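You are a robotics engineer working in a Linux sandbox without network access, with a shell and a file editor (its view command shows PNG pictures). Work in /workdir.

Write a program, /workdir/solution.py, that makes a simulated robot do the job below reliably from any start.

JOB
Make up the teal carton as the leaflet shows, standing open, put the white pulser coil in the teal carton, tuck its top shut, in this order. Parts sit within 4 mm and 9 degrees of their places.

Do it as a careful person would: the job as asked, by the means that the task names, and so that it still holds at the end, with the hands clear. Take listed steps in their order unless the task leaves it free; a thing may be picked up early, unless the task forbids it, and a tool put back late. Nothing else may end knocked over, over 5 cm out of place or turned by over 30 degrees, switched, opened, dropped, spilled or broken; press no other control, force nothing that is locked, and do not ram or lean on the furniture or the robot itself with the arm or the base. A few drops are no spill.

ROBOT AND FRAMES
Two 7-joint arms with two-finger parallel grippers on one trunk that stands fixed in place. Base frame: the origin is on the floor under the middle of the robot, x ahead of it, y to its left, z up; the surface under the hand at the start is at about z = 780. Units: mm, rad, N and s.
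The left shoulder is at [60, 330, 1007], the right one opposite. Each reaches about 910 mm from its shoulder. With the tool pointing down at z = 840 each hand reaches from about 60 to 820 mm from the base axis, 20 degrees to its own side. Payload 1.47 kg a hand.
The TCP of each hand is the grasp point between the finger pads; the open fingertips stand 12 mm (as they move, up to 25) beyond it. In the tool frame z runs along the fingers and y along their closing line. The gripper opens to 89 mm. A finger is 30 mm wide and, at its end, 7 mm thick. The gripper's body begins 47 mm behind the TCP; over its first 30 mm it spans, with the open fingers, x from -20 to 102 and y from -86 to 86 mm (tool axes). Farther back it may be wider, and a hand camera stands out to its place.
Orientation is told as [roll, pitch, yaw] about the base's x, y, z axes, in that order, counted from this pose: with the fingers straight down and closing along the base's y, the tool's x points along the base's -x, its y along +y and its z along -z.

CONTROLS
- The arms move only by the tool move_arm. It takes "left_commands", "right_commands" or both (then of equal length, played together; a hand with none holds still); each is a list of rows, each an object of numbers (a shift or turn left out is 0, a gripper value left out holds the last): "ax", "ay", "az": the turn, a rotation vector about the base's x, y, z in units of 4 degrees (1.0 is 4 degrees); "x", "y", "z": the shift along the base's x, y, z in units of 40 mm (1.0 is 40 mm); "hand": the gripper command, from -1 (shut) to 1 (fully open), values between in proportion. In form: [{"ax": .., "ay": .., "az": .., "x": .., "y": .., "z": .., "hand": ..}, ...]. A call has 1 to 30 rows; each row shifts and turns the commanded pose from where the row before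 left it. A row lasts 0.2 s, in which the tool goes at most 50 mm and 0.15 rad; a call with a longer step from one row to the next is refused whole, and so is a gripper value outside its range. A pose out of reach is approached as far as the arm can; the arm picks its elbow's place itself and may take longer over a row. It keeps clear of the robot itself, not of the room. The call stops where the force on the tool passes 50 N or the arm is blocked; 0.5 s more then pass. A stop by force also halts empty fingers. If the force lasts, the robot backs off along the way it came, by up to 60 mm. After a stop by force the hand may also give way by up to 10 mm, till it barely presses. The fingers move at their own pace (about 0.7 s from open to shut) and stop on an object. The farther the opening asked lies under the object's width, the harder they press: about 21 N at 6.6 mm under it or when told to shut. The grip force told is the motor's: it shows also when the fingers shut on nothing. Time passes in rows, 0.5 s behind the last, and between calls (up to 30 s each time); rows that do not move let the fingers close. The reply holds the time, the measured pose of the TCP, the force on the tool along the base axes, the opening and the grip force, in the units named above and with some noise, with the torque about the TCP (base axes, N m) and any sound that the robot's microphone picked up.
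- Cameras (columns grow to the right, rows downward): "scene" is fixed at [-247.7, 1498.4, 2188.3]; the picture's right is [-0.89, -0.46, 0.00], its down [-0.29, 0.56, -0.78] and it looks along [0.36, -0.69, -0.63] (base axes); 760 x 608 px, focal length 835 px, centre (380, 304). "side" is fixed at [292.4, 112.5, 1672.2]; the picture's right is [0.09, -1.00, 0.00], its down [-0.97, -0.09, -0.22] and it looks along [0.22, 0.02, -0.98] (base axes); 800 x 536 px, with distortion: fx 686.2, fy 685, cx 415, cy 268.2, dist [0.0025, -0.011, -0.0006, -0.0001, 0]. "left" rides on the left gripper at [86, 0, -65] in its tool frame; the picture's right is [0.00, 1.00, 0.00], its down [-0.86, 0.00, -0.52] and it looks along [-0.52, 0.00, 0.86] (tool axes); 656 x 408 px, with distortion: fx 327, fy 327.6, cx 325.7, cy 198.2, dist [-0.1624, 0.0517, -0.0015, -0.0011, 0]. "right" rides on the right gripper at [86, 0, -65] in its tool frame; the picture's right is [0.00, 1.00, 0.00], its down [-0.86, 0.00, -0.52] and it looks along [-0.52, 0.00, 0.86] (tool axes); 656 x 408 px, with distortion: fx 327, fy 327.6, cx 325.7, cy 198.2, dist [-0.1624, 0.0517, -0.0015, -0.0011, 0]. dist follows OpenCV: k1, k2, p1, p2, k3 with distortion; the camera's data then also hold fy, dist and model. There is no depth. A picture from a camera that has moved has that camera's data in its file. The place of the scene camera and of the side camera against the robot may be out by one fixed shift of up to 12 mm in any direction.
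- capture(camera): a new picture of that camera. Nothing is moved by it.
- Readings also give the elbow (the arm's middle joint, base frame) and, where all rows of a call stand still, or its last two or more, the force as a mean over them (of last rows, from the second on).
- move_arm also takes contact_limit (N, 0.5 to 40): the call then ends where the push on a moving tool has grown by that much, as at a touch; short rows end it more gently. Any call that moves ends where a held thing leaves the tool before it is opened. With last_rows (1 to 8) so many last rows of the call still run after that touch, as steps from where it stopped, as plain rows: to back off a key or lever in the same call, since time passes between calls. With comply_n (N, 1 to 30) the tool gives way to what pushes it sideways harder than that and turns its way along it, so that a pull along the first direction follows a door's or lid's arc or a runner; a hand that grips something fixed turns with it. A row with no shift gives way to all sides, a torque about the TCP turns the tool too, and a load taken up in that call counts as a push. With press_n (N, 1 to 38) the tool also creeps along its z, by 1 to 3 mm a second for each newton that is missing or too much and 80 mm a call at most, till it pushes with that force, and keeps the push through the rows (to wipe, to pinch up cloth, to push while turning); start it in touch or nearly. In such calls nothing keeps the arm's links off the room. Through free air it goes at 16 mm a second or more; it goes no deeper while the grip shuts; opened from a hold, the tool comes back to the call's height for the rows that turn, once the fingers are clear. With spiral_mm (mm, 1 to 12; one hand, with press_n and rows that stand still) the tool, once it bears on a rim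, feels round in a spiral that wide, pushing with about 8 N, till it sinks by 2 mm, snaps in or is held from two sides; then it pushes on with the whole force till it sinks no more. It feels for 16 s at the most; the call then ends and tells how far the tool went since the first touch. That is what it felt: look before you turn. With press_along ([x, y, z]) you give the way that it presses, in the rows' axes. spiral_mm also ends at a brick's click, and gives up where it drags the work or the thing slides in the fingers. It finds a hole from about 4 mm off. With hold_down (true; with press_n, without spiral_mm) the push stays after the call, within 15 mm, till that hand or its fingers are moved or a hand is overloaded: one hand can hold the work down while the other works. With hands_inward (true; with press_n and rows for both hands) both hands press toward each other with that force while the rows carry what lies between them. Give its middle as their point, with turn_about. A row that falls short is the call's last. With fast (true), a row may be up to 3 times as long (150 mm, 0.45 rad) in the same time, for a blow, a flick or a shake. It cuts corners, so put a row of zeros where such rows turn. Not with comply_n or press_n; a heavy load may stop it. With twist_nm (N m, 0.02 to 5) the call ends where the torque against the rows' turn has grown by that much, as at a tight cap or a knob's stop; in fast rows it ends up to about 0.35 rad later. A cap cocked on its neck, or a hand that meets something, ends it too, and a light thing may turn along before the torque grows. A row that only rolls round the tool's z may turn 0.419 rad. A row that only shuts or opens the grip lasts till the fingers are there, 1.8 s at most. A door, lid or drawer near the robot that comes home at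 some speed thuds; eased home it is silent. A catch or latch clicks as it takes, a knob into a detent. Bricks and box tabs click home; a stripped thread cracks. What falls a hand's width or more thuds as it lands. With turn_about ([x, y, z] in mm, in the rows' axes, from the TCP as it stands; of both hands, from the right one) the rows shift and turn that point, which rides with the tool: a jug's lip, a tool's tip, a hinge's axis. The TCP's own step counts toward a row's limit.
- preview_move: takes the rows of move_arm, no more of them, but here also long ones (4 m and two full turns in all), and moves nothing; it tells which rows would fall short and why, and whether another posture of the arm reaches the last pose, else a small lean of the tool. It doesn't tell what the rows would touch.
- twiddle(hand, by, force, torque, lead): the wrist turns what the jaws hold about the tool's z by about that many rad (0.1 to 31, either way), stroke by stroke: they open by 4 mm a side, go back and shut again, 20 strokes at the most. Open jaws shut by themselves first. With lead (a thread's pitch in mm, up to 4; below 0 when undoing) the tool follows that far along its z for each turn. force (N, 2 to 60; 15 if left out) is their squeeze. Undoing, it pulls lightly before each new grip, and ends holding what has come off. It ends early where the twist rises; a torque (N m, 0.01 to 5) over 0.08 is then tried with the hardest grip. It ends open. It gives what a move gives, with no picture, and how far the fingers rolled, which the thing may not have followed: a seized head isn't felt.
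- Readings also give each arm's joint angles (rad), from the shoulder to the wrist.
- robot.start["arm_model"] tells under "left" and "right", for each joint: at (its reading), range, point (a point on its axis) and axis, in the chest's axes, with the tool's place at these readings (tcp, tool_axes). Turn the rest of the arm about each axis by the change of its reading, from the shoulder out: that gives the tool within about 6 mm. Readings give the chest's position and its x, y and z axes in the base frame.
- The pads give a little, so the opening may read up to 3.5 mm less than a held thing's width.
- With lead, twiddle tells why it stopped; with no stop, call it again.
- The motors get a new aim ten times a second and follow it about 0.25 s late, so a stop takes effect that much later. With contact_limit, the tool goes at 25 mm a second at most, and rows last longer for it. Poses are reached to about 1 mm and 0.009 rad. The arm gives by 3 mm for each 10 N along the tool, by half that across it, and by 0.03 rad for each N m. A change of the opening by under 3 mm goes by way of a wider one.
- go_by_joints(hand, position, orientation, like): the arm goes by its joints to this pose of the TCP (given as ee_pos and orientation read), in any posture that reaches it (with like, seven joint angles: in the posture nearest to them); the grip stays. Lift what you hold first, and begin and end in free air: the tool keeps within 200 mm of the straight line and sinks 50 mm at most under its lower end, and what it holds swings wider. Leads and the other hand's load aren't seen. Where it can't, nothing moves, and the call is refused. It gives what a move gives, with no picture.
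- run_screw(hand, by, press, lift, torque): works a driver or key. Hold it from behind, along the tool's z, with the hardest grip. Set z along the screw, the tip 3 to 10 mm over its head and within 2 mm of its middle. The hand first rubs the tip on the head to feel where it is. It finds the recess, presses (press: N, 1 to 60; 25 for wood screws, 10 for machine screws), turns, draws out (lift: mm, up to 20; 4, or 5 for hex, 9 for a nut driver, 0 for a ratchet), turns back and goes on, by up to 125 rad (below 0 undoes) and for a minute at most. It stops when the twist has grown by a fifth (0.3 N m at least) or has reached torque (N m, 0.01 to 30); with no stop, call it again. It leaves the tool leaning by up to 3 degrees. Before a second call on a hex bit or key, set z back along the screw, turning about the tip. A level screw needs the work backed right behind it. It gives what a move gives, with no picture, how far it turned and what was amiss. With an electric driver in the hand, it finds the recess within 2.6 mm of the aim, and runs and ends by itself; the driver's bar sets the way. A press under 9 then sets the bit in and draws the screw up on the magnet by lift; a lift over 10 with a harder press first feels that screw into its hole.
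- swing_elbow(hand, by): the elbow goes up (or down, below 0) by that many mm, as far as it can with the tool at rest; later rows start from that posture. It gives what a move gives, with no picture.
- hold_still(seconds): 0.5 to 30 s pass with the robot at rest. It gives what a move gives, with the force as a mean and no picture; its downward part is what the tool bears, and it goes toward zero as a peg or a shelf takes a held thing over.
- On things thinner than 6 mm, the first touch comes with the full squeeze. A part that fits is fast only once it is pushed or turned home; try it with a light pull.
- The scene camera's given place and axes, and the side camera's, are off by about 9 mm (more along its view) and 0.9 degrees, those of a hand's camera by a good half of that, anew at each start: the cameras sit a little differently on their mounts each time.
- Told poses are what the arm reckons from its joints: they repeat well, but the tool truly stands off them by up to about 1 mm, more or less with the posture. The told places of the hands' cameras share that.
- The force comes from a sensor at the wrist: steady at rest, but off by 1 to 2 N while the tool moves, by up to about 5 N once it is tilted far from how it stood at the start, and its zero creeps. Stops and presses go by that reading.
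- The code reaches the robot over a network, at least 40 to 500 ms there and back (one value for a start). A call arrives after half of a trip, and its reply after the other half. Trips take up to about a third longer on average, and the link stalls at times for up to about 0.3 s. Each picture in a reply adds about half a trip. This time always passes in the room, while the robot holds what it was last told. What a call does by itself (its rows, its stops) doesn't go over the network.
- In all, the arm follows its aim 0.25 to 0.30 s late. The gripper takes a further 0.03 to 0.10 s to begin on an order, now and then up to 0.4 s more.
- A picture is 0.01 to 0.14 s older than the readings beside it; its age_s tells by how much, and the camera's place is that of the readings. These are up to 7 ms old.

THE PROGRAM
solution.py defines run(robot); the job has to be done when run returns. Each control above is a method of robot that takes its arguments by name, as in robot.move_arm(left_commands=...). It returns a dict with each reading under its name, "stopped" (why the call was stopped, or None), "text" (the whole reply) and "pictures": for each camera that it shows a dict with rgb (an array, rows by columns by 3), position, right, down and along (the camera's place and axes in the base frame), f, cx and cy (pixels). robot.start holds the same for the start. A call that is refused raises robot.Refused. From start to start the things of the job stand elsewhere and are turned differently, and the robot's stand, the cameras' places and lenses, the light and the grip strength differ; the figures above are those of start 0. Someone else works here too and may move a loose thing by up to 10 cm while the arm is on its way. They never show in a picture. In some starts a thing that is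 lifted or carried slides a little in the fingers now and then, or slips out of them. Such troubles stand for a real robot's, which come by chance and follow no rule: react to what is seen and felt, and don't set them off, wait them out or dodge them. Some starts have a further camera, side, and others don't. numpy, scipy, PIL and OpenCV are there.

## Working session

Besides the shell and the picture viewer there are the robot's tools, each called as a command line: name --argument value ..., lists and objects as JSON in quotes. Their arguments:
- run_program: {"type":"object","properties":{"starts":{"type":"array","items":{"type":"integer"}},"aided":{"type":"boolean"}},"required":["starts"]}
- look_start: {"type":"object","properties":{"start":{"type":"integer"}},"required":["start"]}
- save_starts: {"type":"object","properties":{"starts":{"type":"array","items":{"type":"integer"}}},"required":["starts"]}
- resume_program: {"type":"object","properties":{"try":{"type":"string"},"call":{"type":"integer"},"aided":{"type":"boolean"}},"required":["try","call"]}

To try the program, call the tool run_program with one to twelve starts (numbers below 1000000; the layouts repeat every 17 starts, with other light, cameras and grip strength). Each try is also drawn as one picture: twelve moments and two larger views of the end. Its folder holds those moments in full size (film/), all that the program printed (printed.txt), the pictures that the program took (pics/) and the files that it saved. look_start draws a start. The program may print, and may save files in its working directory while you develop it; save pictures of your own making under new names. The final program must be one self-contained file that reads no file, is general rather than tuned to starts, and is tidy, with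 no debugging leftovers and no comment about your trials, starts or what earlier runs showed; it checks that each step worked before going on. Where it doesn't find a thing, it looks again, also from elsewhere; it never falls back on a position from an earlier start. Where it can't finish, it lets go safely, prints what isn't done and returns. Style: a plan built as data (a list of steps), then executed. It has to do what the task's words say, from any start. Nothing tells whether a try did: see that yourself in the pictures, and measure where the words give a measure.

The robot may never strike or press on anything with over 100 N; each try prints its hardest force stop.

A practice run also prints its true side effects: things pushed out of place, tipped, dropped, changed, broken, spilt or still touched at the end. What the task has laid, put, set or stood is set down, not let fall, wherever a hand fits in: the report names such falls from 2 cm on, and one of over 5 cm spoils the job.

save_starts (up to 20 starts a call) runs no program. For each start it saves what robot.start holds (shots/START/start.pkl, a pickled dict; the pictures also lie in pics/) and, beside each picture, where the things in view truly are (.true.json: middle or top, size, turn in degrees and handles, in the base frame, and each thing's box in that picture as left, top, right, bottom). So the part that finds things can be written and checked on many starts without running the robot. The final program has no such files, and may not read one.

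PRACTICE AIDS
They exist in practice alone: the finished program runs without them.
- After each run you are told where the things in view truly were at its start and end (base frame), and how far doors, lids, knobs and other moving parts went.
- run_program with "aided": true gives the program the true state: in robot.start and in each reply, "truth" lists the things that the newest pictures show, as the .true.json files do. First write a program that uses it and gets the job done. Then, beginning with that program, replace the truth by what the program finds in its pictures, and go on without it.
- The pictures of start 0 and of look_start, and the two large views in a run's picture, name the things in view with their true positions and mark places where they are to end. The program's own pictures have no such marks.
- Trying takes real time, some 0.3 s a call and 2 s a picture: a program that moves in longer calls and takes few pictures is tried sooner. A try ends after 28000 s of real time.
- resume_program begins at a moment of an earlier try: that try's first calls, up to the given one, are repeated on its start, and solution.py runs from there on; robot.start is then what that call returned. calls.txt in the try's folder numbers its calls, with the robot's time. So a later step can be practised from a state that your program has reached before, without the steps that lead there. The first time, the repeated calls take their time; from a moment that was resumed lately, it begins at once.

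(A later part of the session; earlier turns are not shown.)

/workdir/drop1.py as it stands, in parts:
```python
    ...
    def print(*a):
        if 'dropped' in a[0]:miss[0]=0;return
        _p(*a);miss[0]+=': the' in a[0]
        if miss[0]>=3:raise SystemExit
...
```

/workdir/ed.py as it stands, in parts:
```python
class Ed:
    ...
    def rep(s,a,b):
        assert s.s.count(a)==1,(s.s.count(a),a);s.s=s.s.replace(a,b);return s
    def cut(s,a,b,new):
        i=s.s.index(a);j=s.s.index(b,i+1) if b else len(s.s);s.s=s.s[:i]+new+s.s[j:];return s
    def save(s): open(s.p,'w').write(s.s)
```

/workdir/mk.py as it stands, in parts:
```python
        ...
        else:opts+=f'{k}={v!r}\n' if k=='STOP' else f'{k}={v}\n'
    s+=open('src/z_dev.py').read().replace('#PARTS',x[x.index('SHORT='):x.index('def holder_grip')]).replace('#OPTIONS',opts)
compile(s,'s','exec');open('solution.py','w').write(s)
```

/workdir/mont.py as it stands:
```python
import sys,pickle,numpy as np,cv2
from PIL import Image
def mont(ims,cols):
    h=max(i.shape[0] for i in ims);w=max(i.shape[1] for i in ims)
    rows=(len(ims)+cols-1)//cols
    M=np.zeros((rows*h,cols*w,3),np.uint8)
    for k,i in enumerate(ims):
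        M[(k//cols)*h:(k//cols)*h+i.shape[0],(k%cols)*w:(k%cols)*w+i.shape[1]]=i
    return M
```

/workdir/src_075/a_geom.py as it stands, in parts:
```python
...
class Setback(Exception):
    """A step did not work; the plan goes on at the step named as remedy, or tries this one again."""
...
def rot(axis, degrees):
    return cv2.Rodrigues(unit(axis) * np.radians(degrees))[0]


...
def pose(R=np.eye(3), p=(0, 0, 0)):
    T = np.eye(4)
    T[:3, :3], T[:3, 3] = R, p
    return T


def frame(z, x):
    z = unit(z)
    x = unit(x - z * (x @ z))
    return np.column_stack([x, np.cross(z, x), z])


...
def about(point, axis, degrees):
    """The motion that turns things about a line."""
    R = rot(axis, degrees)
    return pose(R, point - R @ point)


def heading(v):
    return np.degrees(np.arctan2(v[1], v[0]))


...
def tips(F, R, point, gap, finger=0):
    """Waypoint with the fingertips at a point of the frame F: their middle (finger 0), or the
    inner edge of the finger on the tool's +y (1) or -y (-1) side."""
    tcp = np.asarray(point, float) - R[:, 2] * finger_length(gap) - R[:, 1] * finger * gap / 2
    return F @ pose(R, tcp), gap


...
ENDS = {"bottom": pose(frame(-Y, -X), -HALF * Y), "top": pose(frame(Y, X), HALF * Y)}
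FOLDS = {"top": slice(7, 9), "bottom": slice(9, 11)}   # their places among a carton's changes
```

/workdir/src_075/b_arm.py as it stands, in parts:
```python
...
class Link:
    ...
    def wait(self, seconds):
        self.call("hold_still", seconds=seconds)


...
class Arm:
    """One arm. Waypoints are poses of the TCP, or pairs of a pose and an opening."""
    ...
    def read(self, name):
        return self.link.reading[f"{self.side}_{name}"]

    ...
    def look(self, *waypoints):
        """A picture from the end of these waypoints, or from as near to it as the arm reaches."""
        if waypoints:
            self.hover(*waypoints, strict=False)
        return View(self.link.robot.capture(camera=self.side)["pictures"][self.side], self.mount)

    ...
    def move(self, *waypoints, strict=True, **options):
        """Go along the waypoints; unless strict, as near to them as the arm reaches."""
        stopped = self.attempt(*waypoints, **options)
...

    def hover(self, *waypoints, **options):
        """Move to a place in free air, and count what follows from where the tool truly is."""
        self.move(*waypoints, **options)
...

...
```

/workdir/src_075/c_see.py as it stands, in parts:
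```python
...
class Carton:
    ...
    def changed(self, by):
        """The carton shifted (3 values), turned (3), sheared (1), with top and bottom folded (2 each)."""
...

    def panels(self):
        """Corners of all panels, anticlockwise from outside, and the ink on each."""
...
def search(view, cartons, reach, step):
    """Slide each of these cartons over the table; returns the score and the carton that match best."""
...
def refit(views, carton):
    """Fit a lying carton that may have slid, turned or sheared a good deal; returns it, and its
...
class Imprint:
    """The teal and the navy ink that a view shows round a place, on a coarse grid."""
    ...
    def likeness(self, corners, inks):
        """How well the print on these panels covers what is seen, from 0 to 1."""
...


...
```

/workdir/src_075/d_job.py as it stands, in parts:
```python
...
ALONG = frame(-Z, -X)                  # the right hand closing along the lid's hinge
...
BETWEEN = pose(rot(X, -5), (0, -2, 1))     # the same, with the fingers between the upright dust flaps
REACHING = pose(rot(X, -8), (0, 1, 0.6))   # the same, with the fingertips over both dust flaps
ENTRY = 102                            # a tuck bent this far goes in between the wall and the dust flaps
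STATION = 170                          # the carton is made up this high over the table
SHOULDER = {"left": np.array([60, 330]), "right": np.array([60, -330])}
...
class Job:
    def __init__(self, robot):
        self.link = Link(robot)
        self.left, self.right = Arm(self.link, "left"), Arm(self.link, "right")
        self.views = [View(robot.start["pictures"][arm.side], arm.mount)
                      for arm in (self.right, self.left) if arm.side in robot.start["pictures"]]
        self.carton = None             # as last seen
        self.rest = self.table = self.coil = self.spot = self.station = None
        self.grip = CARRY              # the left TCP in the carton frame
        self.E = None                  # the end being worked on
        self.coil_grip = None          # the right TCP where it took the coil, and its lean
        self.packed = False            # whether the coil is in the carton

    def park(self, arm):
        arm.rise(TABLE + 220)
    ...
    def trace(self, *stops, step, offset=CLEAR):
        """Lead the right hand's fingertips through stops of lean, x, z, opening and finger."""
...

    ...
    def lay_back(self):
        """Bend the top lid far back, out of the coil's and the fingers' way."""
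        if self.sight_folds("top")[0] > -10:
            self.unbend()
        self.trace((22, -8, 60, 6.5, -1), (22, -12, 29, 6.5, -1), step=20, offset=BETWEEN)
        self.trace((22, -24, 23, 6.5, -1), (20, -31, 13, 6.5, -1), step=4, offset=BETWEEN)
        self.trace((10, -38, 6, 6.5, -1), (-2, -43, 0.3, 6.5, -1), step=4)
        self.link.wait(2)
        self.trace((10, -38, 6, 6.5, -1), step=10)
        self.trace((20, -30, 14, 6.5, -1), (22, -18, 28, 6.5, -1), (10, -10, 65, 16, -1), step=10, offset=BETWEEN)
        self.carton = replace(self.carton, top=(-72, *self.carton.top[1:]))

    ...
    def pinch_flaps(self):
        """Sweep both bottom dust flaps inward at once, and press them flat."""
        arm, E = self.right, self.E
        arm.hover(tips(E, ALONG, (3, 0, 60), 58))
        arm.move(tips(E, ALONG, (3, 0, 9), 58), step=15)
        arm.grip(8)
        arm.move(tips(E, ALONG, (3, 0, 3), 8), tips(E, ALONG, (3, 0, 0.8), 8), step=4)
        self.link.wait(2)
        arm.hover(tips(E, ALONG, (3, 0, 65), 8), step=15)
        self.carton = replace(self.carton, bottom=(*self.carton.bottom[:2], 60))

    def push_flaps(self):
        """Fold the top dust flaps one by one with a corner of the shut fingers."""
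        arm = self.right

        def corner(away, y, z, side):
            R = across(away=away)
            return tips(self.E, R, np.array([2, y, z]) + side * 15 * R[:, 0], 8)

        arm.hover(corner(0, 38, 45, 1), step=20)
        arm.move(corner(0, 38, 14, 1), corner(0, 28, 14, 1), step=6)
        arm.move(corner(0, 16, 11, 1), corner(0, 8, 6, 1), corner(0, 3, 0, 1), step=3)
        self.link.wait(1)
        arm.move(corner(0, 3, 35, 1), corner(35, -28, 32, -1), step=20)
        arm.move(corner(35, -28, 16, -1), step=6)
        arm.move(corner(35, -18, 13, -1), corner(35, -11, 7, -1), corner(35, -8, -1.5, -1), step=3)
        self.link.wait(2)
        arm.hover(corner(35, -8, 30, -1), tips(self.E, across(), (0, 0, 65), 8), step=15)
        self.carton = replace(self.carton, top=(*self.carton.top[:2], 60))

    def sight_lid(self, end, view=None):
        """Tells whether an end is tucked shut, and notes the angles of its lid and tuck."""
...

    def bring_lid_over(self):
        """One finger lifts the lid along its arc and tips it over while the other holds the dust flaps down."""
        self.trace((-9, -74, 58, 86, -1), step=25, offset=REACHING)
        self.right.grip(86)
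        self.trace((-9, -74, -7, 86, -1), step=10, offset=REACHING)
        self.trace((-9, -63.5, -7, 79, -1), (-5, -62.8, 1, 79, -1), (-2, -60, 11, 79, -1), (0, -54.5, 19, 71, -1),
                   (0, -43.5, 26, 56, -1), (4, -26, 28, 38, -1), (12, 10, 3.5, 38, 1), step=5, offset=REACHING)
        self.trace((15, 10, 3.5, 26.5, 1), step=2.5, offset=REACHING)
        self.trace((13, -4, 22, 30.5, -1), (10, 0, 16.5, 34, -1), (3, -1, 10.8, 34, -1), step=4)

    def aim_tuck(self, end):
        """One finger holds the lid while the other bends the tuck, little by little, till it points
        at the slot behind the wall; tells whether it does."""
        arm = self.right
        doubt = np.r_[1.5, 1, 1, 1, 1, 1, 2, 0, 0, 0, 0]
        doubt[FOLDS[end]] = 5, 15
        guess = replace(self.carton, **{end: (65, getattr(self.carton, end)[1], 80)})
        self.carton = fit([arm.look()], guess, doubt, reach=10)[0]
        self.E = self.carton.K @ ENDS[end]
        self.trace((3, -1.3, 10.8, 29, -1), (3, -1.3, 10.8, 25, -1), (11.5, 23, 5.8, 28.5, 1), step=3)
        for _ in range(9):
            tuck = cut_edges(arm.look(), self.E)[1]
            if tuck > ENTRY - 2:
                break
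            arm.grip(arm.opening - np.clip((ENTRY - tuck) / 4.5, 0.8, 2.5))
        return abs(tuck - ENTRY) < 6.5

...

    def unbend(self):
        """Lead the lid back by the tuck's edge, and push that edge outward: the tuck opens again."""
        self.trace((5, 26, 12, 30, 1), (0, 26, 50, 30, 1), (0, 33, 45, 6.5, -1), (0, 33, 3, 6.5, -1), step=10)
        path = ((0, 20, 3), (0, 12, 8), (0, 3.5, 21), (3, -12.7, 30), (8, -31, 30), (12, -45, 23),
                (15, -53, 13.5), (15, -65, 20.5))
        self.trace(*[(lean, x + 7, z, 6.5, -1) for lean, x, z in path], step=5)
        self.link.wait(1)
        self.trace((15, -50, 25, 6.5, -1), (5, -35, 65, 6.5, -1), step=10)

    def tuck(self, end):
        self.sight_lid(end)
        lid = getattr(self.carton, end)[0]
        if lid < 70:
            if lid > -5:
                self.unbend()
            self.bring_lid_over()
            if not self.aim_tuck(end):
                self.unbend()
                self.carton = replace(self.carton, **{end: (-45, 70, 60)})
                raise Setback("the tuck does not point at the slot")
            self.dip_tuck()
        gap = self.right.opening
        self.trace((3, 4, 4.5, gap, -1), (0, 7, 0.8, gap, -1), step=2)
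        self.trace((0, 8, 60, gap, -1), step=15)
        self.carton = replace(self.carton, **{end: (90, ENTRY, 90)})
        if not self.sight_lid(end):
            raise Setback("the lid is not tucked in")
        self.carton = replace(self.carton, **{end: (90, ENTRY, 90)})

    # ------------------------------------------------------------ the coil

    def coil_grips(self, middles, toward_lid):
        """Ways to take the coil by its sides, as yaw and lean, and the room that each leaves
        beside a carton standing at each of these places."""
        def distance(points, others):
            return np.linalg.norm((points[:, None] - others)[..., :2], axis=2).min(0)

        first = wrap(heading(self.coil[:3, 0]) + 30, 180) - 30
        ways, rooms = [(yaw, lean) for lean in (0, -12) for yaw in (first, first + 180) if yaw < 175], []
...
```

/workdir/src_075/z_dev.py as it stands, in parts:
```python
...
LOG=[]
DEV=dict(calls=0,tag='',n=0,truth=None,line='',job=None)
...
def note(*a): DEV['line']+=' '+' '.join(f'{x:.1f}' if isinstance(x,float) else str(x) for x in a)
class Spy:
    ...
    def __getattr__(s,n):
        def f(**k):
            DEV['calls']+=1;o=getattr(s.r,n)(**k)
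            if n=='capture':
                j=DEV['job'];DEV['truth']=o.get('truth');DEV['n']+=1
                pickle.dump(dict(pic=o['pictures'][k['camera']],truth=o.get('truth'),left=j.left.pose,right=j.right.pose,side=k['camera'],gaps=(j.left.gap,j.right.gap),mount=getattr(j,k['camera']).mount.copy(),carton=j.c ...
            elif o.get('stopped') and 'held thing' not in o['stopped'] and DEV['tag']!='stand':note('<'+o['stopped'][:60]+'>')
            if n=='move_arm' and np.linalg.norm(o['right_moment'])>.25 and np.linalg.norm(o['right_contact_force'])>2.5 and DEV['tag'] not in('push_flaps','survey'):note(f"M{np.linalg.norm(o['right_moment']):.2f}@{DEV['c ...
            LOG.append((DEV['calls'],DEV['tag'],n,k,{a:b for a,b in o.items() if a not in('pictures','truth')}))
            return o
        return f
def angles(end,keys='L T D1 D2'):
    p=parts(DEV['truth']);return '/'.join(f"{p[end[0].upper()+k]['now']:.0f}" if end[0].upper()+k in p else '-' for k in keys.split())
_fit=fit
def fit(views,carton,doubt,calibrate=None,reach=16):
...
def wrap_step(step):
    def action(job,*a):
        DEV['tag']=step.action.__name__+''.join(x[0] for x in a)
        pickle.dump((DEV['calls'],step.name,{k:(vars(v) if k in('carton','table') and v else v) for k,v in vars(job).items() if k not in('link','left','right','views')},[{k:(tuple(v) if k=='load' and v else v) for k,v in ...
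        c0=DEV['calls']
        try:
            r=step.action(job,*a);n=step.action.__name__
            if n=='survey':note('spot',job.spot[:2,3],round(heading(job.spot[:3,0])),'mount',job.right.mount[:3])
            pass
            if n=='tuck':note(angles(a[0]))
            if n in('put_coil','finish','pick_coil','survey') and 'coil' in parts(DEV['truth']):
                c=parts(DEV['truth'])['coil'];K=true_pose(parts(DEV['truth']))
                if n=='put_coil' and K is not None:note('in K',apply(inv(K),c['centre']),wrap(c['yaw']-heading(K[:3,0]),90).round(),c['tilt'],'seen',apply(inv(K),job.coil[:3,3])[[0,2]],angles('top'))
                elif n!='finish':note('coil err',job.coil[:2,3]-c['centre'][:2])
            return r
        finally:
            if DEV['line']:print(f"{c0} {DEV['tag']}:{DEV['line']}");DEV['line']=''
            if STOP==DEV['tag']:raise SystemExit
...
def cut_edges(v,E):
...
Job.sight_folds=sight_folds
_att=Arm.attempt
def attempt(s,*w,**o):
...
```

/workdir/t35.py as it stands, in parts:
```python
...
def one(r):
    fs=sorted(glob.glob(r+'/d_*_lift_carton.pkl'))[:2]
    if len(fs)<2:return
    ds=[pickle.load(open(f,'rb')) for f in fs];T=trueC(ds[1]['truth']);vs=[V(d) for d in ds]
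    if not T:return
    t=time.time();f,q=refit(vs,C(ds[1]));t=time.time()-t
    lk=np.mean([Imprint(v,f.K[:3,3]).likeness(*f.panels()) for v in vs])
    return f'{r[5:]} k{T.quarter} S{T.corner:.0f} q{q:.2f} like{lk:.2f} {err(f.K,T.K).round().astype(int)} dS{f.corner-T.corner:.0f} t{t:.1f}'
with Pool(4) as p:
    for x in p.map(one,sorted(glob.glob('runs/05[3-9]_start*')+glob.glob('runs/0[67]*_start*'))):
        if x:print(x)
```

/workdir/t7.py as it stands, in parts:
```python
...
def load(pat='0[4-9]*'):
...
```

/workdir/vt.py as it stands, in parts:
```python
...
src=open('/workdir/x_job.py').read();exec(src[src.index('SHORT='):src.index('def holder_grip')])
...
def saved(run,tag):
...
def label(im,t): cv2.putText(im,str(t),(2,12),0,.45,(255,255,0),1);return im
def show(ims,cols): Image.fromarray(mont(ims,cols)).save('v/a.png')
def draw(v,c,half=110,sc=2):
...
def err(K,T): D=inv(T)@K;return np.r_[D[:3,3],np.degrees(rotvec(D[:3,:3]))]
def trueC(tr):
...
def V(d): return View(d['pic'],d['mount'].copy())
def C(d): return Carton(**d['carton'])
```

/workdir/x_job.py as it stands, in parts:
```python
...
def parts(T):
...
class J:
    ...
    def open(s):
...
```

resume_program --try "075_start28" --call 79 --aided true

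```text
start 28: the program ran to its end; ended at 193 s after 53 calls; force stops 0; side effects: teal carton is still touched; teal carton  back is still touched; teal carton  base tuck is still touched; picture: runs/077_start28/film.png
truly, at the start (base frame, mm): white pulser coil middle [555.0, 56.0, 790.0], turned -36.0 degrees; teal carton top [545.0, 194.0, 819.0], turned 148.0 degrees; back box flap middle [565.0, -194.0, 915.0], turned to -18.0 degrees (shut 90.0, open -18.0); carton leaflet middle [738.0, 54.0, 913.0], turned -88.0 degrees; bottom tuck middle [518.0, 150.0, 796.0], turned to -0.0 degrees (shut 90.0, open 0.0); sealed carton middle [542.0, -233.0, 850.0], turned 0.0 degrees; sealed carton middle [495.0, -233.0, 850.0], turned 0.0 degrees; bottom lid middle [532.0, 174.0, 796.0], turned to -0.0 degrees (shut 90.0, open 0.0); sealed carton middle [588.0, -233.0, 850.0], turned 0.0 degrees; bottom far-side dust flap middle [540.0, 184.0, 799.0], turned to 0.0 degrees (shut 90.0, open 0.0); left box flap middle [456.0, -280.0, 912.0], turned to -18.0 degrees (shut 90.0, open -18.0); sealed carton middle [635.0, -233.0, 850.0], turned 0.0 degrees; bottom label-side dust flap middle [500.0, 208.0, 799.0], turned to -0.0 degrees (shut 90.0, open 0.0); carton panel middle [556.0, 212.0, 800.0], turned to 6.0 degrees (shut 0.0, open 90.0); sealed carton middle [542.0, -280.0, 850.0], turned 0.0 degrees; sealed carton middle [495.0, -280.0, 850.0], turned 0.0 degrees
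truly, at the end (base frame, mm): teal carton middle [543.0, 36.0, 950.0], turned -67.0 degrees; white pulser coil middle [555.0, 56.0, 790.0], turned -36.0 degrees; teal carton top [523.0, 27.0, 970.0], turned -67.0 degrees; carton panel middle [514.0, 47.0, 949.0], turned to 90.3 degrees (shut 0.0, open 90.0); bottom lid middle [526.0, 29.0, 984.0], turned to 58.5 degrees (shut 90.0, open 0.0); bottom far-side dust flap middle [519.0, 38.0, 973.0], turned to 84.1 degrees (shut 90.0, open 0.0); bottom label-side dust flap middle [526.0, 16.0, 970.0], turned to 100.0 degrees (shut 90.0, open 0.0); carton panel middle [502.0, 18.0, 950.0], turned to 90.2 degrees (shut 0.0, open 90.0); top far-side dust flap middle [513.0, 46.0, 917.0], turned to 0.0 degrees (shut 90.0, open 0.0); bottom tuck middle [506.0, 20.0, 989.0], turned to 97.8 degrees (shut 90.0, open 0.0); side panel middle [532.0, 6.0, 950.0], turned to 90.3 degrees (shut 0.0, open 90.0); top lid middle [502.0, 17.0, 905.0], turned to 0.2 degrees (shut 90.0, open 0.0); top label-side dust flap middle [533.0, 6.0, 918.0], turned to -0.0 degrees (shut 90.0, open 0.0); top tuck middle [502.0, 17.0, 878.0], turned to 0.1 degrees (shut 90.0, open 0.0); carton leaflet middle [738.0, 54.0, 913.0], turned -88.0 degrees; blank rest middle [540.0, 222.0, 789.0], turned -122.0 degrees
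truly, parts that move: back box flap turns from 90 (shut) to -18 (open) degrees: -18 at the start, -18 to -18 on the way, -18 at the end; bottom tuck turns from 90 (shut) to 0 (open) degrees: -0 at the start, -0 to 97.8 on the way, 97.8 at the end; bottom lid turns from 90 (shut) to 0 (open) degrees: -0 at the start, -29.5 to 67.5 on the way, 58.5 at the end; bottom far-side dust flap turns from 90 (shut) to 0 (open) degrees: 0 at the start, 0 to 85.9 on the way, 84.1 at the end; left box flap turns from 90 (shut) to -18 (open) degrees: -18 at the start, -18 to -18 on the way, -18 at the end; bottom label-side dust flap turns from 90 (shut) to 0 (open) degrees: -0 at the start, -0 to 100 on the way, 100 at the end; carton panel turns from 0 (shut) to 90 (open) degrees: 6 at the start, 6 to 6 on the way, 6 at the end; carton panel turns from 0 (shut) to 90 (open) degrees: 90.2 at the start, 90.2 to 90.3 on the way, 90.2 at the end
over 66.3/65.5
down 64.9/65.5
mu 6: 62.0/78.4  x22.8 F0.9 59.3/91.7 x22.7 F2.0 59.2/92.3 lean 5.85 true 5.88
mu 8: 59.1/92.9  x23.8 F0.4 59.0/93.3 x22.8 F1.3 59.0/93.8 x23.2 F1.4 59.0/93.9 x22.5 F2.5 58.9/94.4 lean 7.87 true 8.03
mu 9: 58.9/94.4  x23.5 F0.4 58.9/94.4 x23.5 F0.7 58.9/94.4 x23.0 F1.3 58.9/94.7 x23.2 F1.9 58.8/94.8 lean 8.66 true 8.68
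mu 10: 58.8/95.1  x23.3 F1.1 58.8/95.3 x22.8 F1.7 58.7/96.1 x23.1 F2.3 58.7/96.1 lean 9.78 true 9.80
mu 11: 58.6/96.5  x23.4 F1.3 58.7/96.5 x23.4 F1.6 58.7/96.6 x22.6 F2.8 58.6/97.1 lean 11.03 true 11.10
mu 12: 58.6/97.2  x23.7 F0.6 58.6/97.2 x23.2 F2.4 58.6/97.7 lean 11.86 true 11.96
79 expb: lid-29(-30)
calls 132 t 192
```

```bash
cd /workdir; cat > t38.py <<'E'
# t38.py RUN : lid/tuck/D2 truth at each picture of the tuck steps (first n)
from vt import *
for r in sorted(glob.glob(f'runs/{sys.argv[1]}*')):
    o=r[5:]
    for tag,e in(('tuckb','B'),('tuckt','T')):
        o+=' |';n=0
        for f in sorted(glob.glob(r+f'/d_*_{tag}.pkl')):
            d=pickle.load(open(f,'rb'));p=parts(d['truth'])
            if d['side']=='right' and n<int(sys.argv[2]):
                n+=1;o+=' '+'/'.join(f"{p[e+k]['now']:.0f}" if e+k in p else '-' for k in('L','T','D1','D2'))
    print(o)
E
python3 t38.py 075 3; python3 t38.py 065 2
```

```text
075_start27 | -28/56/46/85 64/53/86/89 55/85/84/89 | -61/65/51/89 62/70/86/89 57/84/86/89
075_start28 | -30/69/55/98 65/59/86/98 67/84/86/98 | -58/59/55/90 62/63/84/90 57/84/83/90
075_start29 | |
075_start30 | -61/85/54/99 67/82/86/100 65/95/85/100 | -60/66/53/100 61/67/85/100 55/91/84/100
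075_start31 | -26/53/51/92 64/53/85/92 64/103/85/92 | -59/52/50/89 66/56/87/97 56/83/86/97
075_start32 | -30/65/49/90 62/65/85/91 52/88/83/91 | -61/57/56/100 63/44/85/100 54/89/83/100
075_start33 | -30/69/52/94 66/67/86/94 59/81/84/94 | -60/68/52/95 64/56/86/95 59/86/85/95
075_start35 | -30/77/55/98 69/45/86/100 59/114/84/100 | -84/63/51/88 63/98/84/88 57/98/83/88
075_start38 | -27/59/48/88 63/56/85/90 58/81/84/90 | -60/61/54/100 66/51/86/100 58/85/85/100
065_start18 | -27/59/51/93 64/59/85/93 | -80/54/51/88 7/95/52/88
065_start20 | -33/77/55/96 67/77/86/100 |
065_start21 | -28/64/50/92 4/65/50/92 | -64/83/56/100 66/83/85/100
065_start22 | -33/80/50/92 4/80/50/99 | -62/61/53/100 64/67/85/100
065_start23 | -27/48/48/87 57/48/84/87 |
065_start24 | -29/69/50/90 68/69/86/100 | -64/62/56/100 65/70/86/100
065_start25 | -27/53/47/86 64/53/85/88 | -56/69/49/87 -2/69/49/87
065_start26 | -29/72/52/94 64/72/85/94 | -61/55/55/98 65/59/84/98
```

```bash
cd /workdir; cat ed.py; cat > e2.py <<'E'
from ed import Ed
e=Ed('d_job')
e.rep('''REACHING = pose(rot(X, -8), (0, 1, 0.6))   # the same, with the fingertips over both dust flaps
ENTRY = 102                            # a tuck bent this far goes in between the wall and the dust flaps
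''','''REACHING = pose(rot(X, -8), (0, 1, 0.6))   # the same, with the fingertips low
HOLDING = pose(rot(X, -8), (0, -4, 1.3))   # the same, with a fingertip on both dust flaps
ENTRY = 98                             # a tuck bent this far just passes the wall
PAD_LEAN = 11.5                        # the lean of a finger's pad on the rim that bends it so far
''')
e.rep('''        self.packed = False            # whether the coil is in the carton
''','''        self.packed = False            # whether the coil is in the carton
        self.pad_lean = dict.fromkeys(ENDS, PAD_LEAN)
''')
e.rep('''        """Sweep both bottom dust flaps inward at once, and press them flat."""''','''        """Sweep both bottom dust flaps inward at once, and press them flat, the stiff one the deeper."""''')
e.rep('''        arm.move(tips(E, ALONG, (3, 0, 3), 8), tips(E, ALONG, (3, 0, 0.8), 8), step=4)
''','''        arm.move(*[tips(E, rot(X, 6) @ ALONG, (3, 0, z), 8) for z in (5, 1.9)], step=3)
''')
e.rep('corner(0, 3, 0, 1), step=3)','corner(0, 3, 3, 1), step=3)')
e.rep('''(0, -43.5, 26, 56, -1), (4, -26, 28, 38, -1), (12, 10, 3.5, 38, 1), step=5, offset=REACHING)
        self.trace((15, 10, 3.5, 26.5, 1), step=2.5, offset=REACHING)
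''','''(0, -43.5, 26, 56, -1), (4, -26, 28, 38, -1), step=5, offset=REACHING)
        self.trace((12, 10, 3.5, 38, 1), step=5, offset=HOLDING)
        self.trace((15, 10, 3.5, 26.5, 1), step=2.5, offset=HOLDING)
''')
e.cut('    def aim_tuck(self, end):','    def unbend(self):','''    def pads(self, lean, *stops):
        """Waypoints for the open right hand: the far corner of its finger on the tuck's side at
        stops of x and z, with the pad leaning in toward the lid."""
        R = frame((np.tan(np.radians(lean)), -0.14, -1), rot(Z, 3) @ Y)
        return [tips(self.E, R, np.array([x, 13, z]) - 15 * R[:, 0], 80, 1) for x, z in stops]

    def aim_tuck(self, end):
        """Push the tuck's edge in with a leaning pad till the rim stops the finger. The lean sets
        how far that bends the tuck."""
        arm, lean = self.right, self.pad_lean[end]
        doubt = np.r_[1.5, 1, 1, 1, 1, 1, 2, 0, 0, 0, 0]
        doubt[FOLDS[end]] = 5, 15
        view, guess = arm.look(), replace(self.carton, **{end: (65, getattr(self.carton, end)[1], 80)})
        self.carton = fit([view], guess, doubt, reach=10)[0]
        self.E = self.carton.K @ ENDS[end]
        if cut_edges(view, self.E)[1] > ENTRY + 2:
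            raise Setback("the tuck is bent too far")
        self.E[:3, :3] = (self.held @ ENDS[end])[:3, :3]
        arm.move(*self.pads(4, (36, 16)), *self.pads(lean, (36, -4)), step=10)
        arm.move(*self.pads(lean, (27.5, -4)), step=2)
        arm.move(*self.pads(lean, (32, -4), (32, 38), (2, 38)), step=12)
        arm.move(*self.pads(lean, (2, 17)), step=3)
        arm.move(*self.pads(lean, (2, 31), (32, 31), (32, -4)), step=12)
        arm.move(*self.pads(lean, (26, -4)), step=2)
        self.link.wait(0.5)
        free = arm.force
        for x in np.arange(25, 19, -0.4):
            arm.move(*self.pads(lean, (x, -4)))
            if (arm.force - free) @ self.E[:3, 0] > 1.6:
                break
        arm.move(*self.pads(lean, (30, -4), (30, 35)), step=8)

''')
e.rep('    def unbend(self):','    def unbend(self, end):')
e.rep('''        self.trace((15, -50, 25, 6.5, -1), (5, -35, 65, 6.5, -1), step=10)
''','''        self.trace((15, -50, 25, 6.5, -1), (5, -35, 65, 6.5, -1), step=10)
        self.carton = replace(self.carton, **{end: (-45, 70, getattr(self.carton, end)[2])})
''')
e.rep('''            self.unbend()
        self.trace((22, -8''','''            self.unbend("top")
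        self.trace((22, -8''')
e.cut('    def tuck(self, end):','    # ------------------------------------------------------------ the coil\n','''    def tuck(self, end):
        arm = self.right
        self.sight_lid(end)
        lid = getattr(self.carton, end)[0]
        if lid < 78:
            if lid > -5:
                self.unbend(end)
            self.bring_lid_over()
            self.aim_tuck(end)
        arm.hover(*self.pads(3, (5, 35), (5, 22)), step=12)
        arm.attempt(*self.pads(3, (5, 1)), step=2, contact_limit=5)
        arm.hover(*self.pads(3, (5, 60)), step=15)
        self.carton = replace(self.carton, **{end: (90, ENTRY, 90)})
        if not self.sight_lid(end):
            self.pad_lean[end] += 1.3
            raise Setback("the lid is not tucked in")
        self.carton = replace(self.carton, **{end: (90, ENTRY, 90)})

''')
e.save()
s=open('src/z_dev.py').read()
s=s.replace("if n=='tuck':note(angles(a[0]))","if n=='tuck':note('>',angles(a[0],f='.1f'))")
s=s.replace("def angles(end,keys='L T D1 D2'):","def angles(end,keys='L T D1 D2',f='.0f'):").replace("['now']:.0f}\" if end[0]","['now']:{f}}\" if end[0]")
s=s.replace("_att=Arm.attempt","""_aim=Job.aim_tuck
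def aim_tuck(s,end):
    note('['+angles(end));_aim(s,end);DEV['truth']=s.link.reading.get('truth')
    F=[o for o in LOG if o[2]=='move_arm'][-2][4]['right_contact_force']
    note(f'lean{s.pad_lean[end]:.1f} F{np.array(F)@s.E[:3,0]:.1f}',angles(end,'L T','.1f')+']')
Job.aim_tuck=aim_tuck
_att=Arm.attempt""")
s=s.replace("            LOG.append(","            if n=='move_arm' and o.get('truth'):DEV['truth']=o['truth']\n            LOG.append(")
open('src/z_dev.py','w').write(s)
E
python3 e2.py; sed -n '/def unbend/,/def tuck/p' src/d_job.py | head -3; ./mk.py resume=075_start28:pinch_flaps PAD_LEAN=9 STOP=turn_over
```

```text
class Ed:
    def __init__(s,f): s.p=f'/workdir/src/{f}.py';s.s=open(s.p).read()
    def rep(s,a,b):
        assert s.s.count(a)==1,(s.s.count(a),a);s.s=s.s.replace(a,b);return s
    def cut(s,a,b,new):
        i=s.s.index(a);j=s.s.index(b,i+1) if b else len(s.s);s.s=s.s[:i]+new+s.s[j:];return s
    def save(s): open(s.p,'w').write(s.s)
    def unbend(self, end):
        """Lead the lid back by the tuck's edge, and push that edge outward: the tuck opens again."""
        self.trace((5, 26, 12, 30, 1), (0, 26, 50, 30, 1), (0, 33, 45, 6.5, -1), (0, 33, 3, 6.5, -1), step=10)
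runs/075_start28/state_0073_pinch_flaps.pkl call 73
```

resume_program --try "075_start28" --call 73 --aided true

```text
start 28: the program ran to its end; ended at 301 s after 105 calls; force stops 0; side effects: teal carton is still touched; teal carton  back is still touched; picture: runs/078_start28/film.png
truly, at the start (base frame, mm): white pulser coil middle [555.0, 56.0, 790.0], turned -36.0 degrees; teal carton top [545.0, 194.0, 819.0], turned 148.0 degrees; back box flap middle [565.0, -194.0, 915.0], turned to -18.0 degrees (shut 90.0, open -18.0); carton leaflet middle [738.0, 54.0, 913.0], turned -88.0 degrees; bottom tuck middle [518.0, 150.0, 796.0], turned to -0.0 degrees (shut 90.0, open 0.0); sealed carton middle [542.0, -233.0, 850.0], turned 0.0 degrees; sealed carton middle [495.0, -233.0, 850.0], turned 0.0 degrees; bottom lid middle [532.0, 174.0, 796.0], turned to -0.0 degrees (shut 90.0, open 0.0); sealed carton middle [588.0, -233.0, 850.0], turned 0.0 degrees; bottom far-side dust flap middle [540.0, 184.0, 799.0], turned to 0.0 degrees (shut 90.0, open 0.0); left box flap middle [456.0, -280.0, 912.0], turned to -18.0 degrees (shut 90.0, open -18.0); sealed carton middle [635.0, -233.0, 850.0], turned 0.0 degrees; bottom label-side dust flap middle [500.0, 208.0, 799.0], turned to -0.0 degrees (shut 90.0, open 0.0); carton panel middle [556.0, 212.0, 800.0], turned to 6.0 degrees (shut 0.0, open 90.0); sealed carton middle [542.0, -280.0, 850.0], turned 0.0 degrees; sealed carton middle [495.0, -280.0, 850.0], turned 0.0 degrees
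truly, at the end (base frame, mm): teal carton middle [503.0, 18.0, 946.0], turned -67.0 degrees; white pulser coil middle [555.0, 56.0, 790.0], turned -36.0 degrees; teal carton top [523.0, 26.0, 925.0], turned -67.0 degrees; carton panel middle [514.0, 47.0, 945.0], turned to 91.2 degrees (shut 0.0, open 90.0); top far-side dust flap middle [516.0, 48.0, 978.0], turned to 0.0 degrees (shut 90.0, open 0.0); bottom far-side dust flap middle [518.0, 36.0, 923.0], turned to 89.4 degrees (shut 90.0, open 0.0); carton panel middle [544.0, 36.0, 945.0], turned to 91.1 degrees (shut 0.0, open 90.0); bottom lid middle [523.0, 26.0, 922.0], turned to 90.0 degrees (shut 90.0, open 0.0); bottom tuck middle [542.0, 34.0, 929.0], turned to 97.9 degrees (shut 90.0, open 0.0); bottom label-side dust flap middle [528.0, 17.0, 923.0], turned to 90.2 degrees (shut 90.0, open 0.0); top lid middle [544.0, 36.0, 990.0], turned to 0.1 degrees (shut 90.0, open 0.0); side panel middle [532.0, 6.0, 945.0], turned to 91.2 degrees (shut 0.0, open 90.0); top label-side dust flap middle [531.0, 6.0, 978.0], turned to -0.0 degrees (shut 90.0, open 0.0); top tuck middle [544.0, 36.0, 1017.0], turned to 0.1 degrees (shut 90.0, open 0.0); blank rest middle [540.0, 222.0, 789.0], turned -122.0 degrees; carton leaflet middle [738.0, 54.0, 913.0], turned -88.0 degrees
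truly, parts that move: back box flap turns from 90 (shut) to -18 (open) degrees: -18 at the start, -18 to -18 on the way, -18 at the end; bottom tuck turns from 90 (shut) to 0 (open) degrees: -0 at the start, -0 to 130 on the way, 97.9 at the end; bottom lid turns from 90 (shut) to 0 (open) degrees: -0 at the start, -76.7 to 90 on the way, 90 at the end; bottom far-side dust flap turns from 90 (shut) to 0 (open) degrees: 0 at the start, 0 to 90.2 on the way, 89.4 at the end; left box flap turns from 90 (shut) to -18 (open) degrees: -18 at the start, -18 to -18 on the way, -18 at the end; bottom label-side dust flap turns from 90 (shut) to 0 (open) degrees: -0 at the start, -0 to 90.2 on the way, 90.2 at the end; carton panel turns from 0 (shut) to 90 (open) degrees: 6 at the start, 6 to 6 on the way, 6 at the end; front box flap turns from 90 (shut) to -18 (open) degrees: -18 at the start, -18 to -18 on the way, -18 at the end
79 tuckb: lid-29(-30) [63/63/85/85 62(63) lean9.0 F1.6 55.9/93.9] <stopped in row 11 (right hand): the force on the tool change> lid0(72)
tuck the bottom shut: the lid is not tucked in
112 tuckb: lid0(71) [64/130/85/86 127(130)
tuck the bottom shut: the tuck is bent too far
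128 tuckb: lid0(62) [64/70/85/90 68(70) lean10.3 F2.7 60.5/97.3] lid90(90) > 90.0/97.9/89.3/90.2
calls 178 t 300
```

```bash
cd /workdir
cat > t39.py <<'E'
from vt import *
ims=[]
for d in saved(sys.argv[1],sys.argv[2]):
    if d['side']=='right':
        T=trueC(d['truth']);v=V(d)
        if T:ims.append(label(draw(v,T,90,2),d['name']+' %.0f/%.0f'%getattr(T,'bottom' if sys.argv[2][-1]=='b' else 'top')[:2]))
show(ims[:8],4)
E
python3 t39.py 078 tuckb
```

```text
(no output)
```

View /workdir/v/a.png

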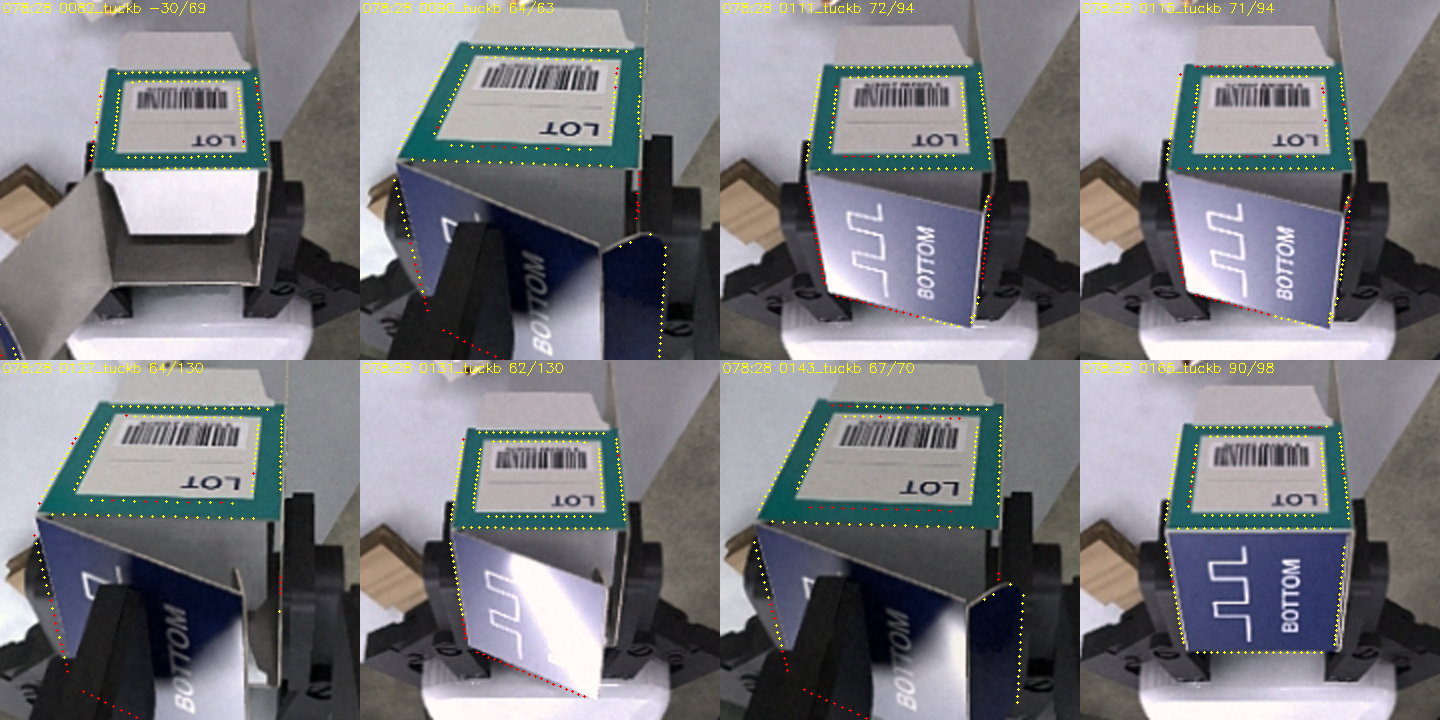

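```bash
cd /workdir; cat t35.py; cat > t40.py <<'E'
from vt import *
from multiprocessing import Pool
def job(r):
    fs=sorted(glob.glob(r+'/d_*_lift_carton.pkl'));out=[]
    for a,b in zip(fs[::2],fs[1::2]):
        ds=[pickle.load(open(f,'rb')) for f in(a,b)];T=trueC(ds[1]['truth']) or trueC(ds[0]['truth'])
        if not T or ds[0]['side']!='left':continue
        views=[V(d) for d in ds];carton=C(ds[0]);shut=carton.bottom[0]>80;res=[]
        for shear in (0,) if shut else (0, -20, -40, -65, 20):
            sheared = carton.changed(np.r_[0, 0, 0, 0, -shear * (carton.quarter % 2 == 0), 0, shear, np.zeros(4)])
            guesses = [replace(sheared, K=about(carton.K[:3, 3], Z, turn) @ sheared.K) for turn in (-16, -8, 0, 8, 16)]
            c,q=fit(views, search(views[0], guesses, 30, 3)[1], (5, 5, 3, 2, 10, 5, 12 * (not shut), 6, 0, 6))
            l=np.mean([Imprint(view, c.K[:3, 3]).likeness(*c.panels()) for view in views])
            e=err(c.K,T.K);res.append((q,l,abs(e[:3]).max()<4 and abs(e[3:]).max()<10 and abs(c.corner-T.corner)<12,c.corner))
        out.append((a[5:-16],T.quarter,T.corner,carton.quarter,res))
    return out
R=[x for o in Pool(8).map(job,[r for r in sorted(glob.glob('runs/0[67]*'))]) for x in o]
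pickle.dump(R,open('v/refit.pkl','wb'))
for n,k,S,kb,res in R:
    pick=lambda f:max(res,key=f)
    a,b,c=pick(lambda r:r[0]),pick(lambda r:r[1]),pick(lambda r:r[0]*r[1])
    if not(a[2] and b[2] and c[2]):print(n,f'k{k}/{kb} S{S:.0f}',' '.join(f"{q:.2f}/{l:.2f}/{s:.0f}{'*' if ok else ''}" for q,l,ok,s in res))
print(len(R),'good min',np.min([[r[0],r[1]] for x in R for r in [max(x[4],key=lambda r:r[0]*r[1])] if r[2]],0)*100)
E
nproc; time python3 t40.py
```

```text
from vt import *
from multiprocessing import Pool
def one(r):
    fs=sorted(glob.glob(r+'/d_*_lift_carton.pkl'))[:2]
    if len(fs)<2:return
    ds=[pickle.load(open(f,'rb')) for f in fs];T=trueC(ds[1]['truth']);vs=[V(d) for d in ds]
    if not T:return
    t=time.time();f,q=refit(vs,C(ds[1]));t=time.time()-t
    lk=np.mean([Imprint(v,f.K[:3,3]).likeness(*f.panels()) for v in vs])
    return f'{r[5:]} k{T.quarter} S{T.corner:.0f} q{q:.2f} like{lk:.2f} {err(f.K,T.K).round().astype(int)} dS{f.corner-T.corner:.0f} t{t:.1f}'
with Pool(4) as p:
    for x in p.map(one,sorted(glob.glob('runs/05[3-9]_start*')+glob.glob('runs/0[67]*_start*'))):
        if x:print(x)
2
061_start14/d_0102 k0/0 S0 0.10/0.06/101 0.18/0.08/49 0.20/0.17/33 0.20/0.28/41 0.10/0.06/113
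062_start14/d_0047 k3/3 S90 0.22/0.45/8 0.19/0.27/-8 0.24/0.19/-32 0.20/0.22/-55 0.25/0.36/35
065_start20/d_0043 k3/0 S73 0.26/0.19/90 0.24/0.22/61 0.22/0.27/64 0.17/0.25/29 0.15/0.17/118
065_start21/d_0043 k3/0 S64 0.32/0.29/93 0.23/0.35/58 0.21/0.38/61 0.14/0.47/23 0.41/0.31/116
073_start14/d_0031 k2/0 S93 0.55/0.18/86 0.52/0.17/83 0.41/0.12/36 0.42/0.11/17 0.56/0.18/86
075_start29/d_0043 k3/0 S80 0.28/0.27/93 0.58/0.26/100 0.26/0.17/47 0.26/0.16/35 0.34/0.23/109
075_start29/d_0068 k3/3 S80 0.66/0.70/80* 0.64/0.70/80* 0.72/0.60/40 0.11/0.48/19 0.67/0.70/80*
32 good min [67.4 53.2]
real	0m15.544s
user	0m29.832s
sys	0m0.644s
```

```bash
cd /workdir; cat > t41.py <<'E'
from vt import *
for r in sys.argv[1:]:
    last=None;o=r
    for f in sorted(glob.glob(f'runs/{r}/d_*.pkl')):
        for t in pickle.load(open(f,'rb'))['truth']:
            if t['name']=='back box flap' and (last is None or abs(t['now']-last)>.3):
                last=t['now'];o+=f" {f.split('/d_')[1][:-4]}:{last}";c=t
    print(o,c['centre'],c['pivot'],c['axis'])
    st=pickle.load(open(sorted(glob.glob(f'runs/{r}/state_*'))[-1],'rb'))[2];print(st['spot'][:3,3],heading(st['spot'][:3,0]),st['station'][:3,3],'coil',st['coil_grip'][0][:3,3],heading(st['coil_grip'][0][:3,0]),'rest',st['rest'][:2,3])
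    L=pickle.load(open(f'runs/{r}/log.pkl','rb'))
    for c,tag,n,k,x in L:
        if n!='capture' and np.linalg.norm(x['right_moment'])>.12 and tag not in('survey',):print(' ',c,tag,np.array(x['right_ee_pos']).round(),np.degrees(x['right_orientation']).round(),np.array(x['right_contact_force']),x['right_moment'])
E
python3 t41.py 075_start31 075_start35 | cut -c1-200 | head -50
```

```text
075_start31 0004_survey:-18.0 0178_tuckt:-11.8 [565.0, -348.0, 916.0] [565.0, -357.0, 881.0] [1.0, 0.0, 0.0]
[ 533. -178.  780.] 23.0 [ 533. -178.  950.] coil [573.  -77.3 812.8] 129.0 rest [575.2  47.9]
  57 square [ 534. -178.  988.] [   0.    0. -157.] [ 0.2 -0.4  0.3] [0.11, 0.03, 0.05]
  60 square [ 534. -178.  988.] [   0.    0. -157.] [ 0.1 -0.2  0. ] [-0.1, -0.05, -0.05]
  100 turn_over [ 534. -178.  986.] [  -0.    0. -157.] [-0.1  0.2  0.1] [-0.28, -0.14, 0.0]
  103 turn_over [ 541. -196.  985.] [ -10.    0. -157.] [ 0.5 -0.2  0.1] [-0.29, -0.19, -0.06]
  132 stand [ 534. -278. 1082.] [  0.  -0. 112.] [-0.8  0.   0. ] [-0.03, -0.13, 0.01]
  173 push_flaps [ 522. -158.  887.] [ -0. -35. 110.] [-0.8 -0.3 -0.3] [0.04, -0.11, -0.07]
  175 push_flaps [ 529. -177.  854.] [ -0. -35. 110.] [-0.7 -0.3  0.3] [0.01, -0.11, -0.06]
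  176 push_flaps [ 529. -177.  854.] [ -0. -35. 110.] [-0.7 -0.4  0.2] [0.01, -0.11, -0.07]
  184 tuckt [ 538. -185.  856.] [-12.  -8. 110.] [-0.7 -0.5 -0.1] [0.06, -0.11, -0.01]
  185 tuckt [ 532. -188.  856.] [-15.  -8. 109.] [-0.1  0.1  0.5] [0.03, -0.12, 0.01]
  200 finish [ 541. -202.  931.] [ -0. -21. 111.] [-0.7 -0.1 -0.2] [0.0, -0.12, -0.04]
075_start35 0004_survey:-18.0 0216_tuckt:-15.7 [565.0, -346.0, 916.0] [565.0, -357.0, 881.0] [1.0, 0.0, 0.0]
[ 509. -178.  780.] 23.0 [ 521. -178.  950.] coil [534.4 -43.9 812.8] -42.0 rest [524.7  75.3]
  29 open_blank [ 400. -300. 1100.] [  0.   0. 180.] [ 0.  -0.8  0.3] [0.12, -0.01, 0.0]
  36 open_blank [ 400. -300. 1100.] [  0.   0. 180.] [-0.4 -0.7  0.2] [0.11, -0.05, 0.0]
  53 square [ 530. -198. 1070.] [  0. -20. 113.] [-0.6 -0.8  0.8] [0.05, -0.11, -0.05]
  60 square [ 522. -178.  986.] [  -0.    0. -157.] [-0.3 -0.3  0.7] [-0.07, -0.13, -0.02]
  81 tuckb [ 530. -198. 1074.] [ -0. -20. 113.] [-0.6 -0.7  0.2] [0.08, -0.08, -0.05]
  85 tuckb [ 554. -164.  985.] [  9.  -7. 114.] [-0.7 -0.6  0.3] [0.07, -0.11, -0.02]
  100 tuckb [ 558. -171. 1048.] [  9.  -6. 113.] [-0.6 -1.   0.2] [0.13, -0.1, -0.03]
  101 tuckb [ 558. -171. 1049.] [  9.  -6. 113.] [-0.6 -0.6  0.3] [0.08, -0.11, -0.02]
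  102 tuckb [ 554. -165.  984.] [  9.  -6. 113.] [-0.8 -0.2  0.5] [0.03, -0.12, -0.01]
  103 tuckb [ 528. -179. 1003.] [-12.  -7. 113.] [-1.  -0.1  1.3] [-0.03, -0.15, -0.02]
  117 tuckb [ 557. -172. 1049.] [  9.  -6. 113.] [-0.8 -0.9  0.3] [0.13, -0.15, -0.02]
  134 tuckb [ 530. -200. 1076.] [ -0. -20. 113.] [-0.8 -0.8 -0.3] [0.13, -0.11, -0.07]
  137 turn_over [ 520. -176.  986.] [  -0.    0. -157.] [-0.6 -0.7  0.7] [0.11, -0.09, 0.0]
  140 turn_over [ 528. -196.  984.] [ -10.    1. -157.] [-0.5 -0.8  0.2] [0.11, -0.09, -0.03]
  141 turn_over [ 528. -196.  984.] [ -10.    0. -157.] [-0.5 -0.6  0.2] [-0.14, -0.24, -0.08]
  143 turn_over [ 533. -209. 1067.] [ -10.    0. -158.] [-0.1 -0.7 -0.2] [0.12, -0.03, -0.02]
  145 turn_over [ 534. -328. 1108.] [ -10.    0. -157.] [-0.3 -1.   0.1] [0.15, -0.06, -0.02]
  147 turn_over [ 530. -197. 1072.] [  0. -20. 113.] [-0.8 -0.9 -0.3] [0.15, -0.12, -0.06]
  151 creaset [ 547. -178. 1038.] [  1.  -4. 114.] [-0.7 -0.4  0. ] [0.07, -0.1, -0.01]
  155 creaset [ 564. -158. 1080.] [  0.  -4. 113.] [-0.7 -0.5  0.9] [0.06, -0.11, 0.0]
  157 lay_back [ 565. -158. 1079.] [  1.  -4. 114.] [-0.4 -0.8  0.2] [0.13, -0.06, -0.01]
  161 lay_back [ 563. -168.  994.] [  2.  -4. 114.] [ 0.3 -0.7  0.7] [0.15, 0.01, 0.0]
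  163 lay_back [ 554. -173.  998.] [-10.  -4. 114.] [-1.2 -0.1 -0.2] [0.02, -0.18, -0.03]
  166 widen [ 521. -180. 1006.] [  1.  -1. 114.] [-0.1 -0.9  0.3] [0.15, -0.02, 0.0]
  167 widen [ 528. -196. 1005.] [  1.  -1. 114.] [-0.7 -0.6  0. ] [0.11, -0.11, 0.0]
  168 widen [ 528. -195. 1005.] [  0.  -1. 114.] [-0.5 -0.6  0.5] [0.09, -0.08, 0.0]
  178 stand [ 515. -191.  924.] [  0. -10. 113.] [-0.6 -0.4  0.3] [0.08, -0.09, -0.01]
  181 pick_coil [ 514. -191.  949.] [  0. -10. 113.] [-0.6 -0.7 -0.1] [0.12, -0.08, -0.01]
  182 pick_coil [536. -45. 914.] [  0.   0. 138.] [ 0.1 -1.   0.2] [0.13, -0.01, 0.0]
  189 put_coil [ 516. -192.  910.] [ -0. -10. 114.] [-0.8 -0.1 -0.3] [0.02, -0.14, -0.01]
  194 put_coil [ 511. -180.  916.] [  0.  -0. 114.] [-0.8 -0.9 -0.1] [0.13, -0.12, 0.0]
  195 put_coil [ 488. -127.  913.] [  0.   0. 114.] [-0.3 -1.2  0. ] [0.16, -0.06, -0.01]
  201 steady [ 517. -191.  925.] [ -0. -10. 114.] [-0.6 -0.9  0.3] [0.13, -0.1, -0.03]
  202 steady [ 517. -191.  925.] [ -0. -10. 114.] [-0.5 -0.6  0.6] [0.09, -0.09, -0.02]
  203 steady [ 517. -191.  925.] [ -0. -10. 114.] [-0.2 -0.9  0.3] [0.13, -0.05, -0.01]
```

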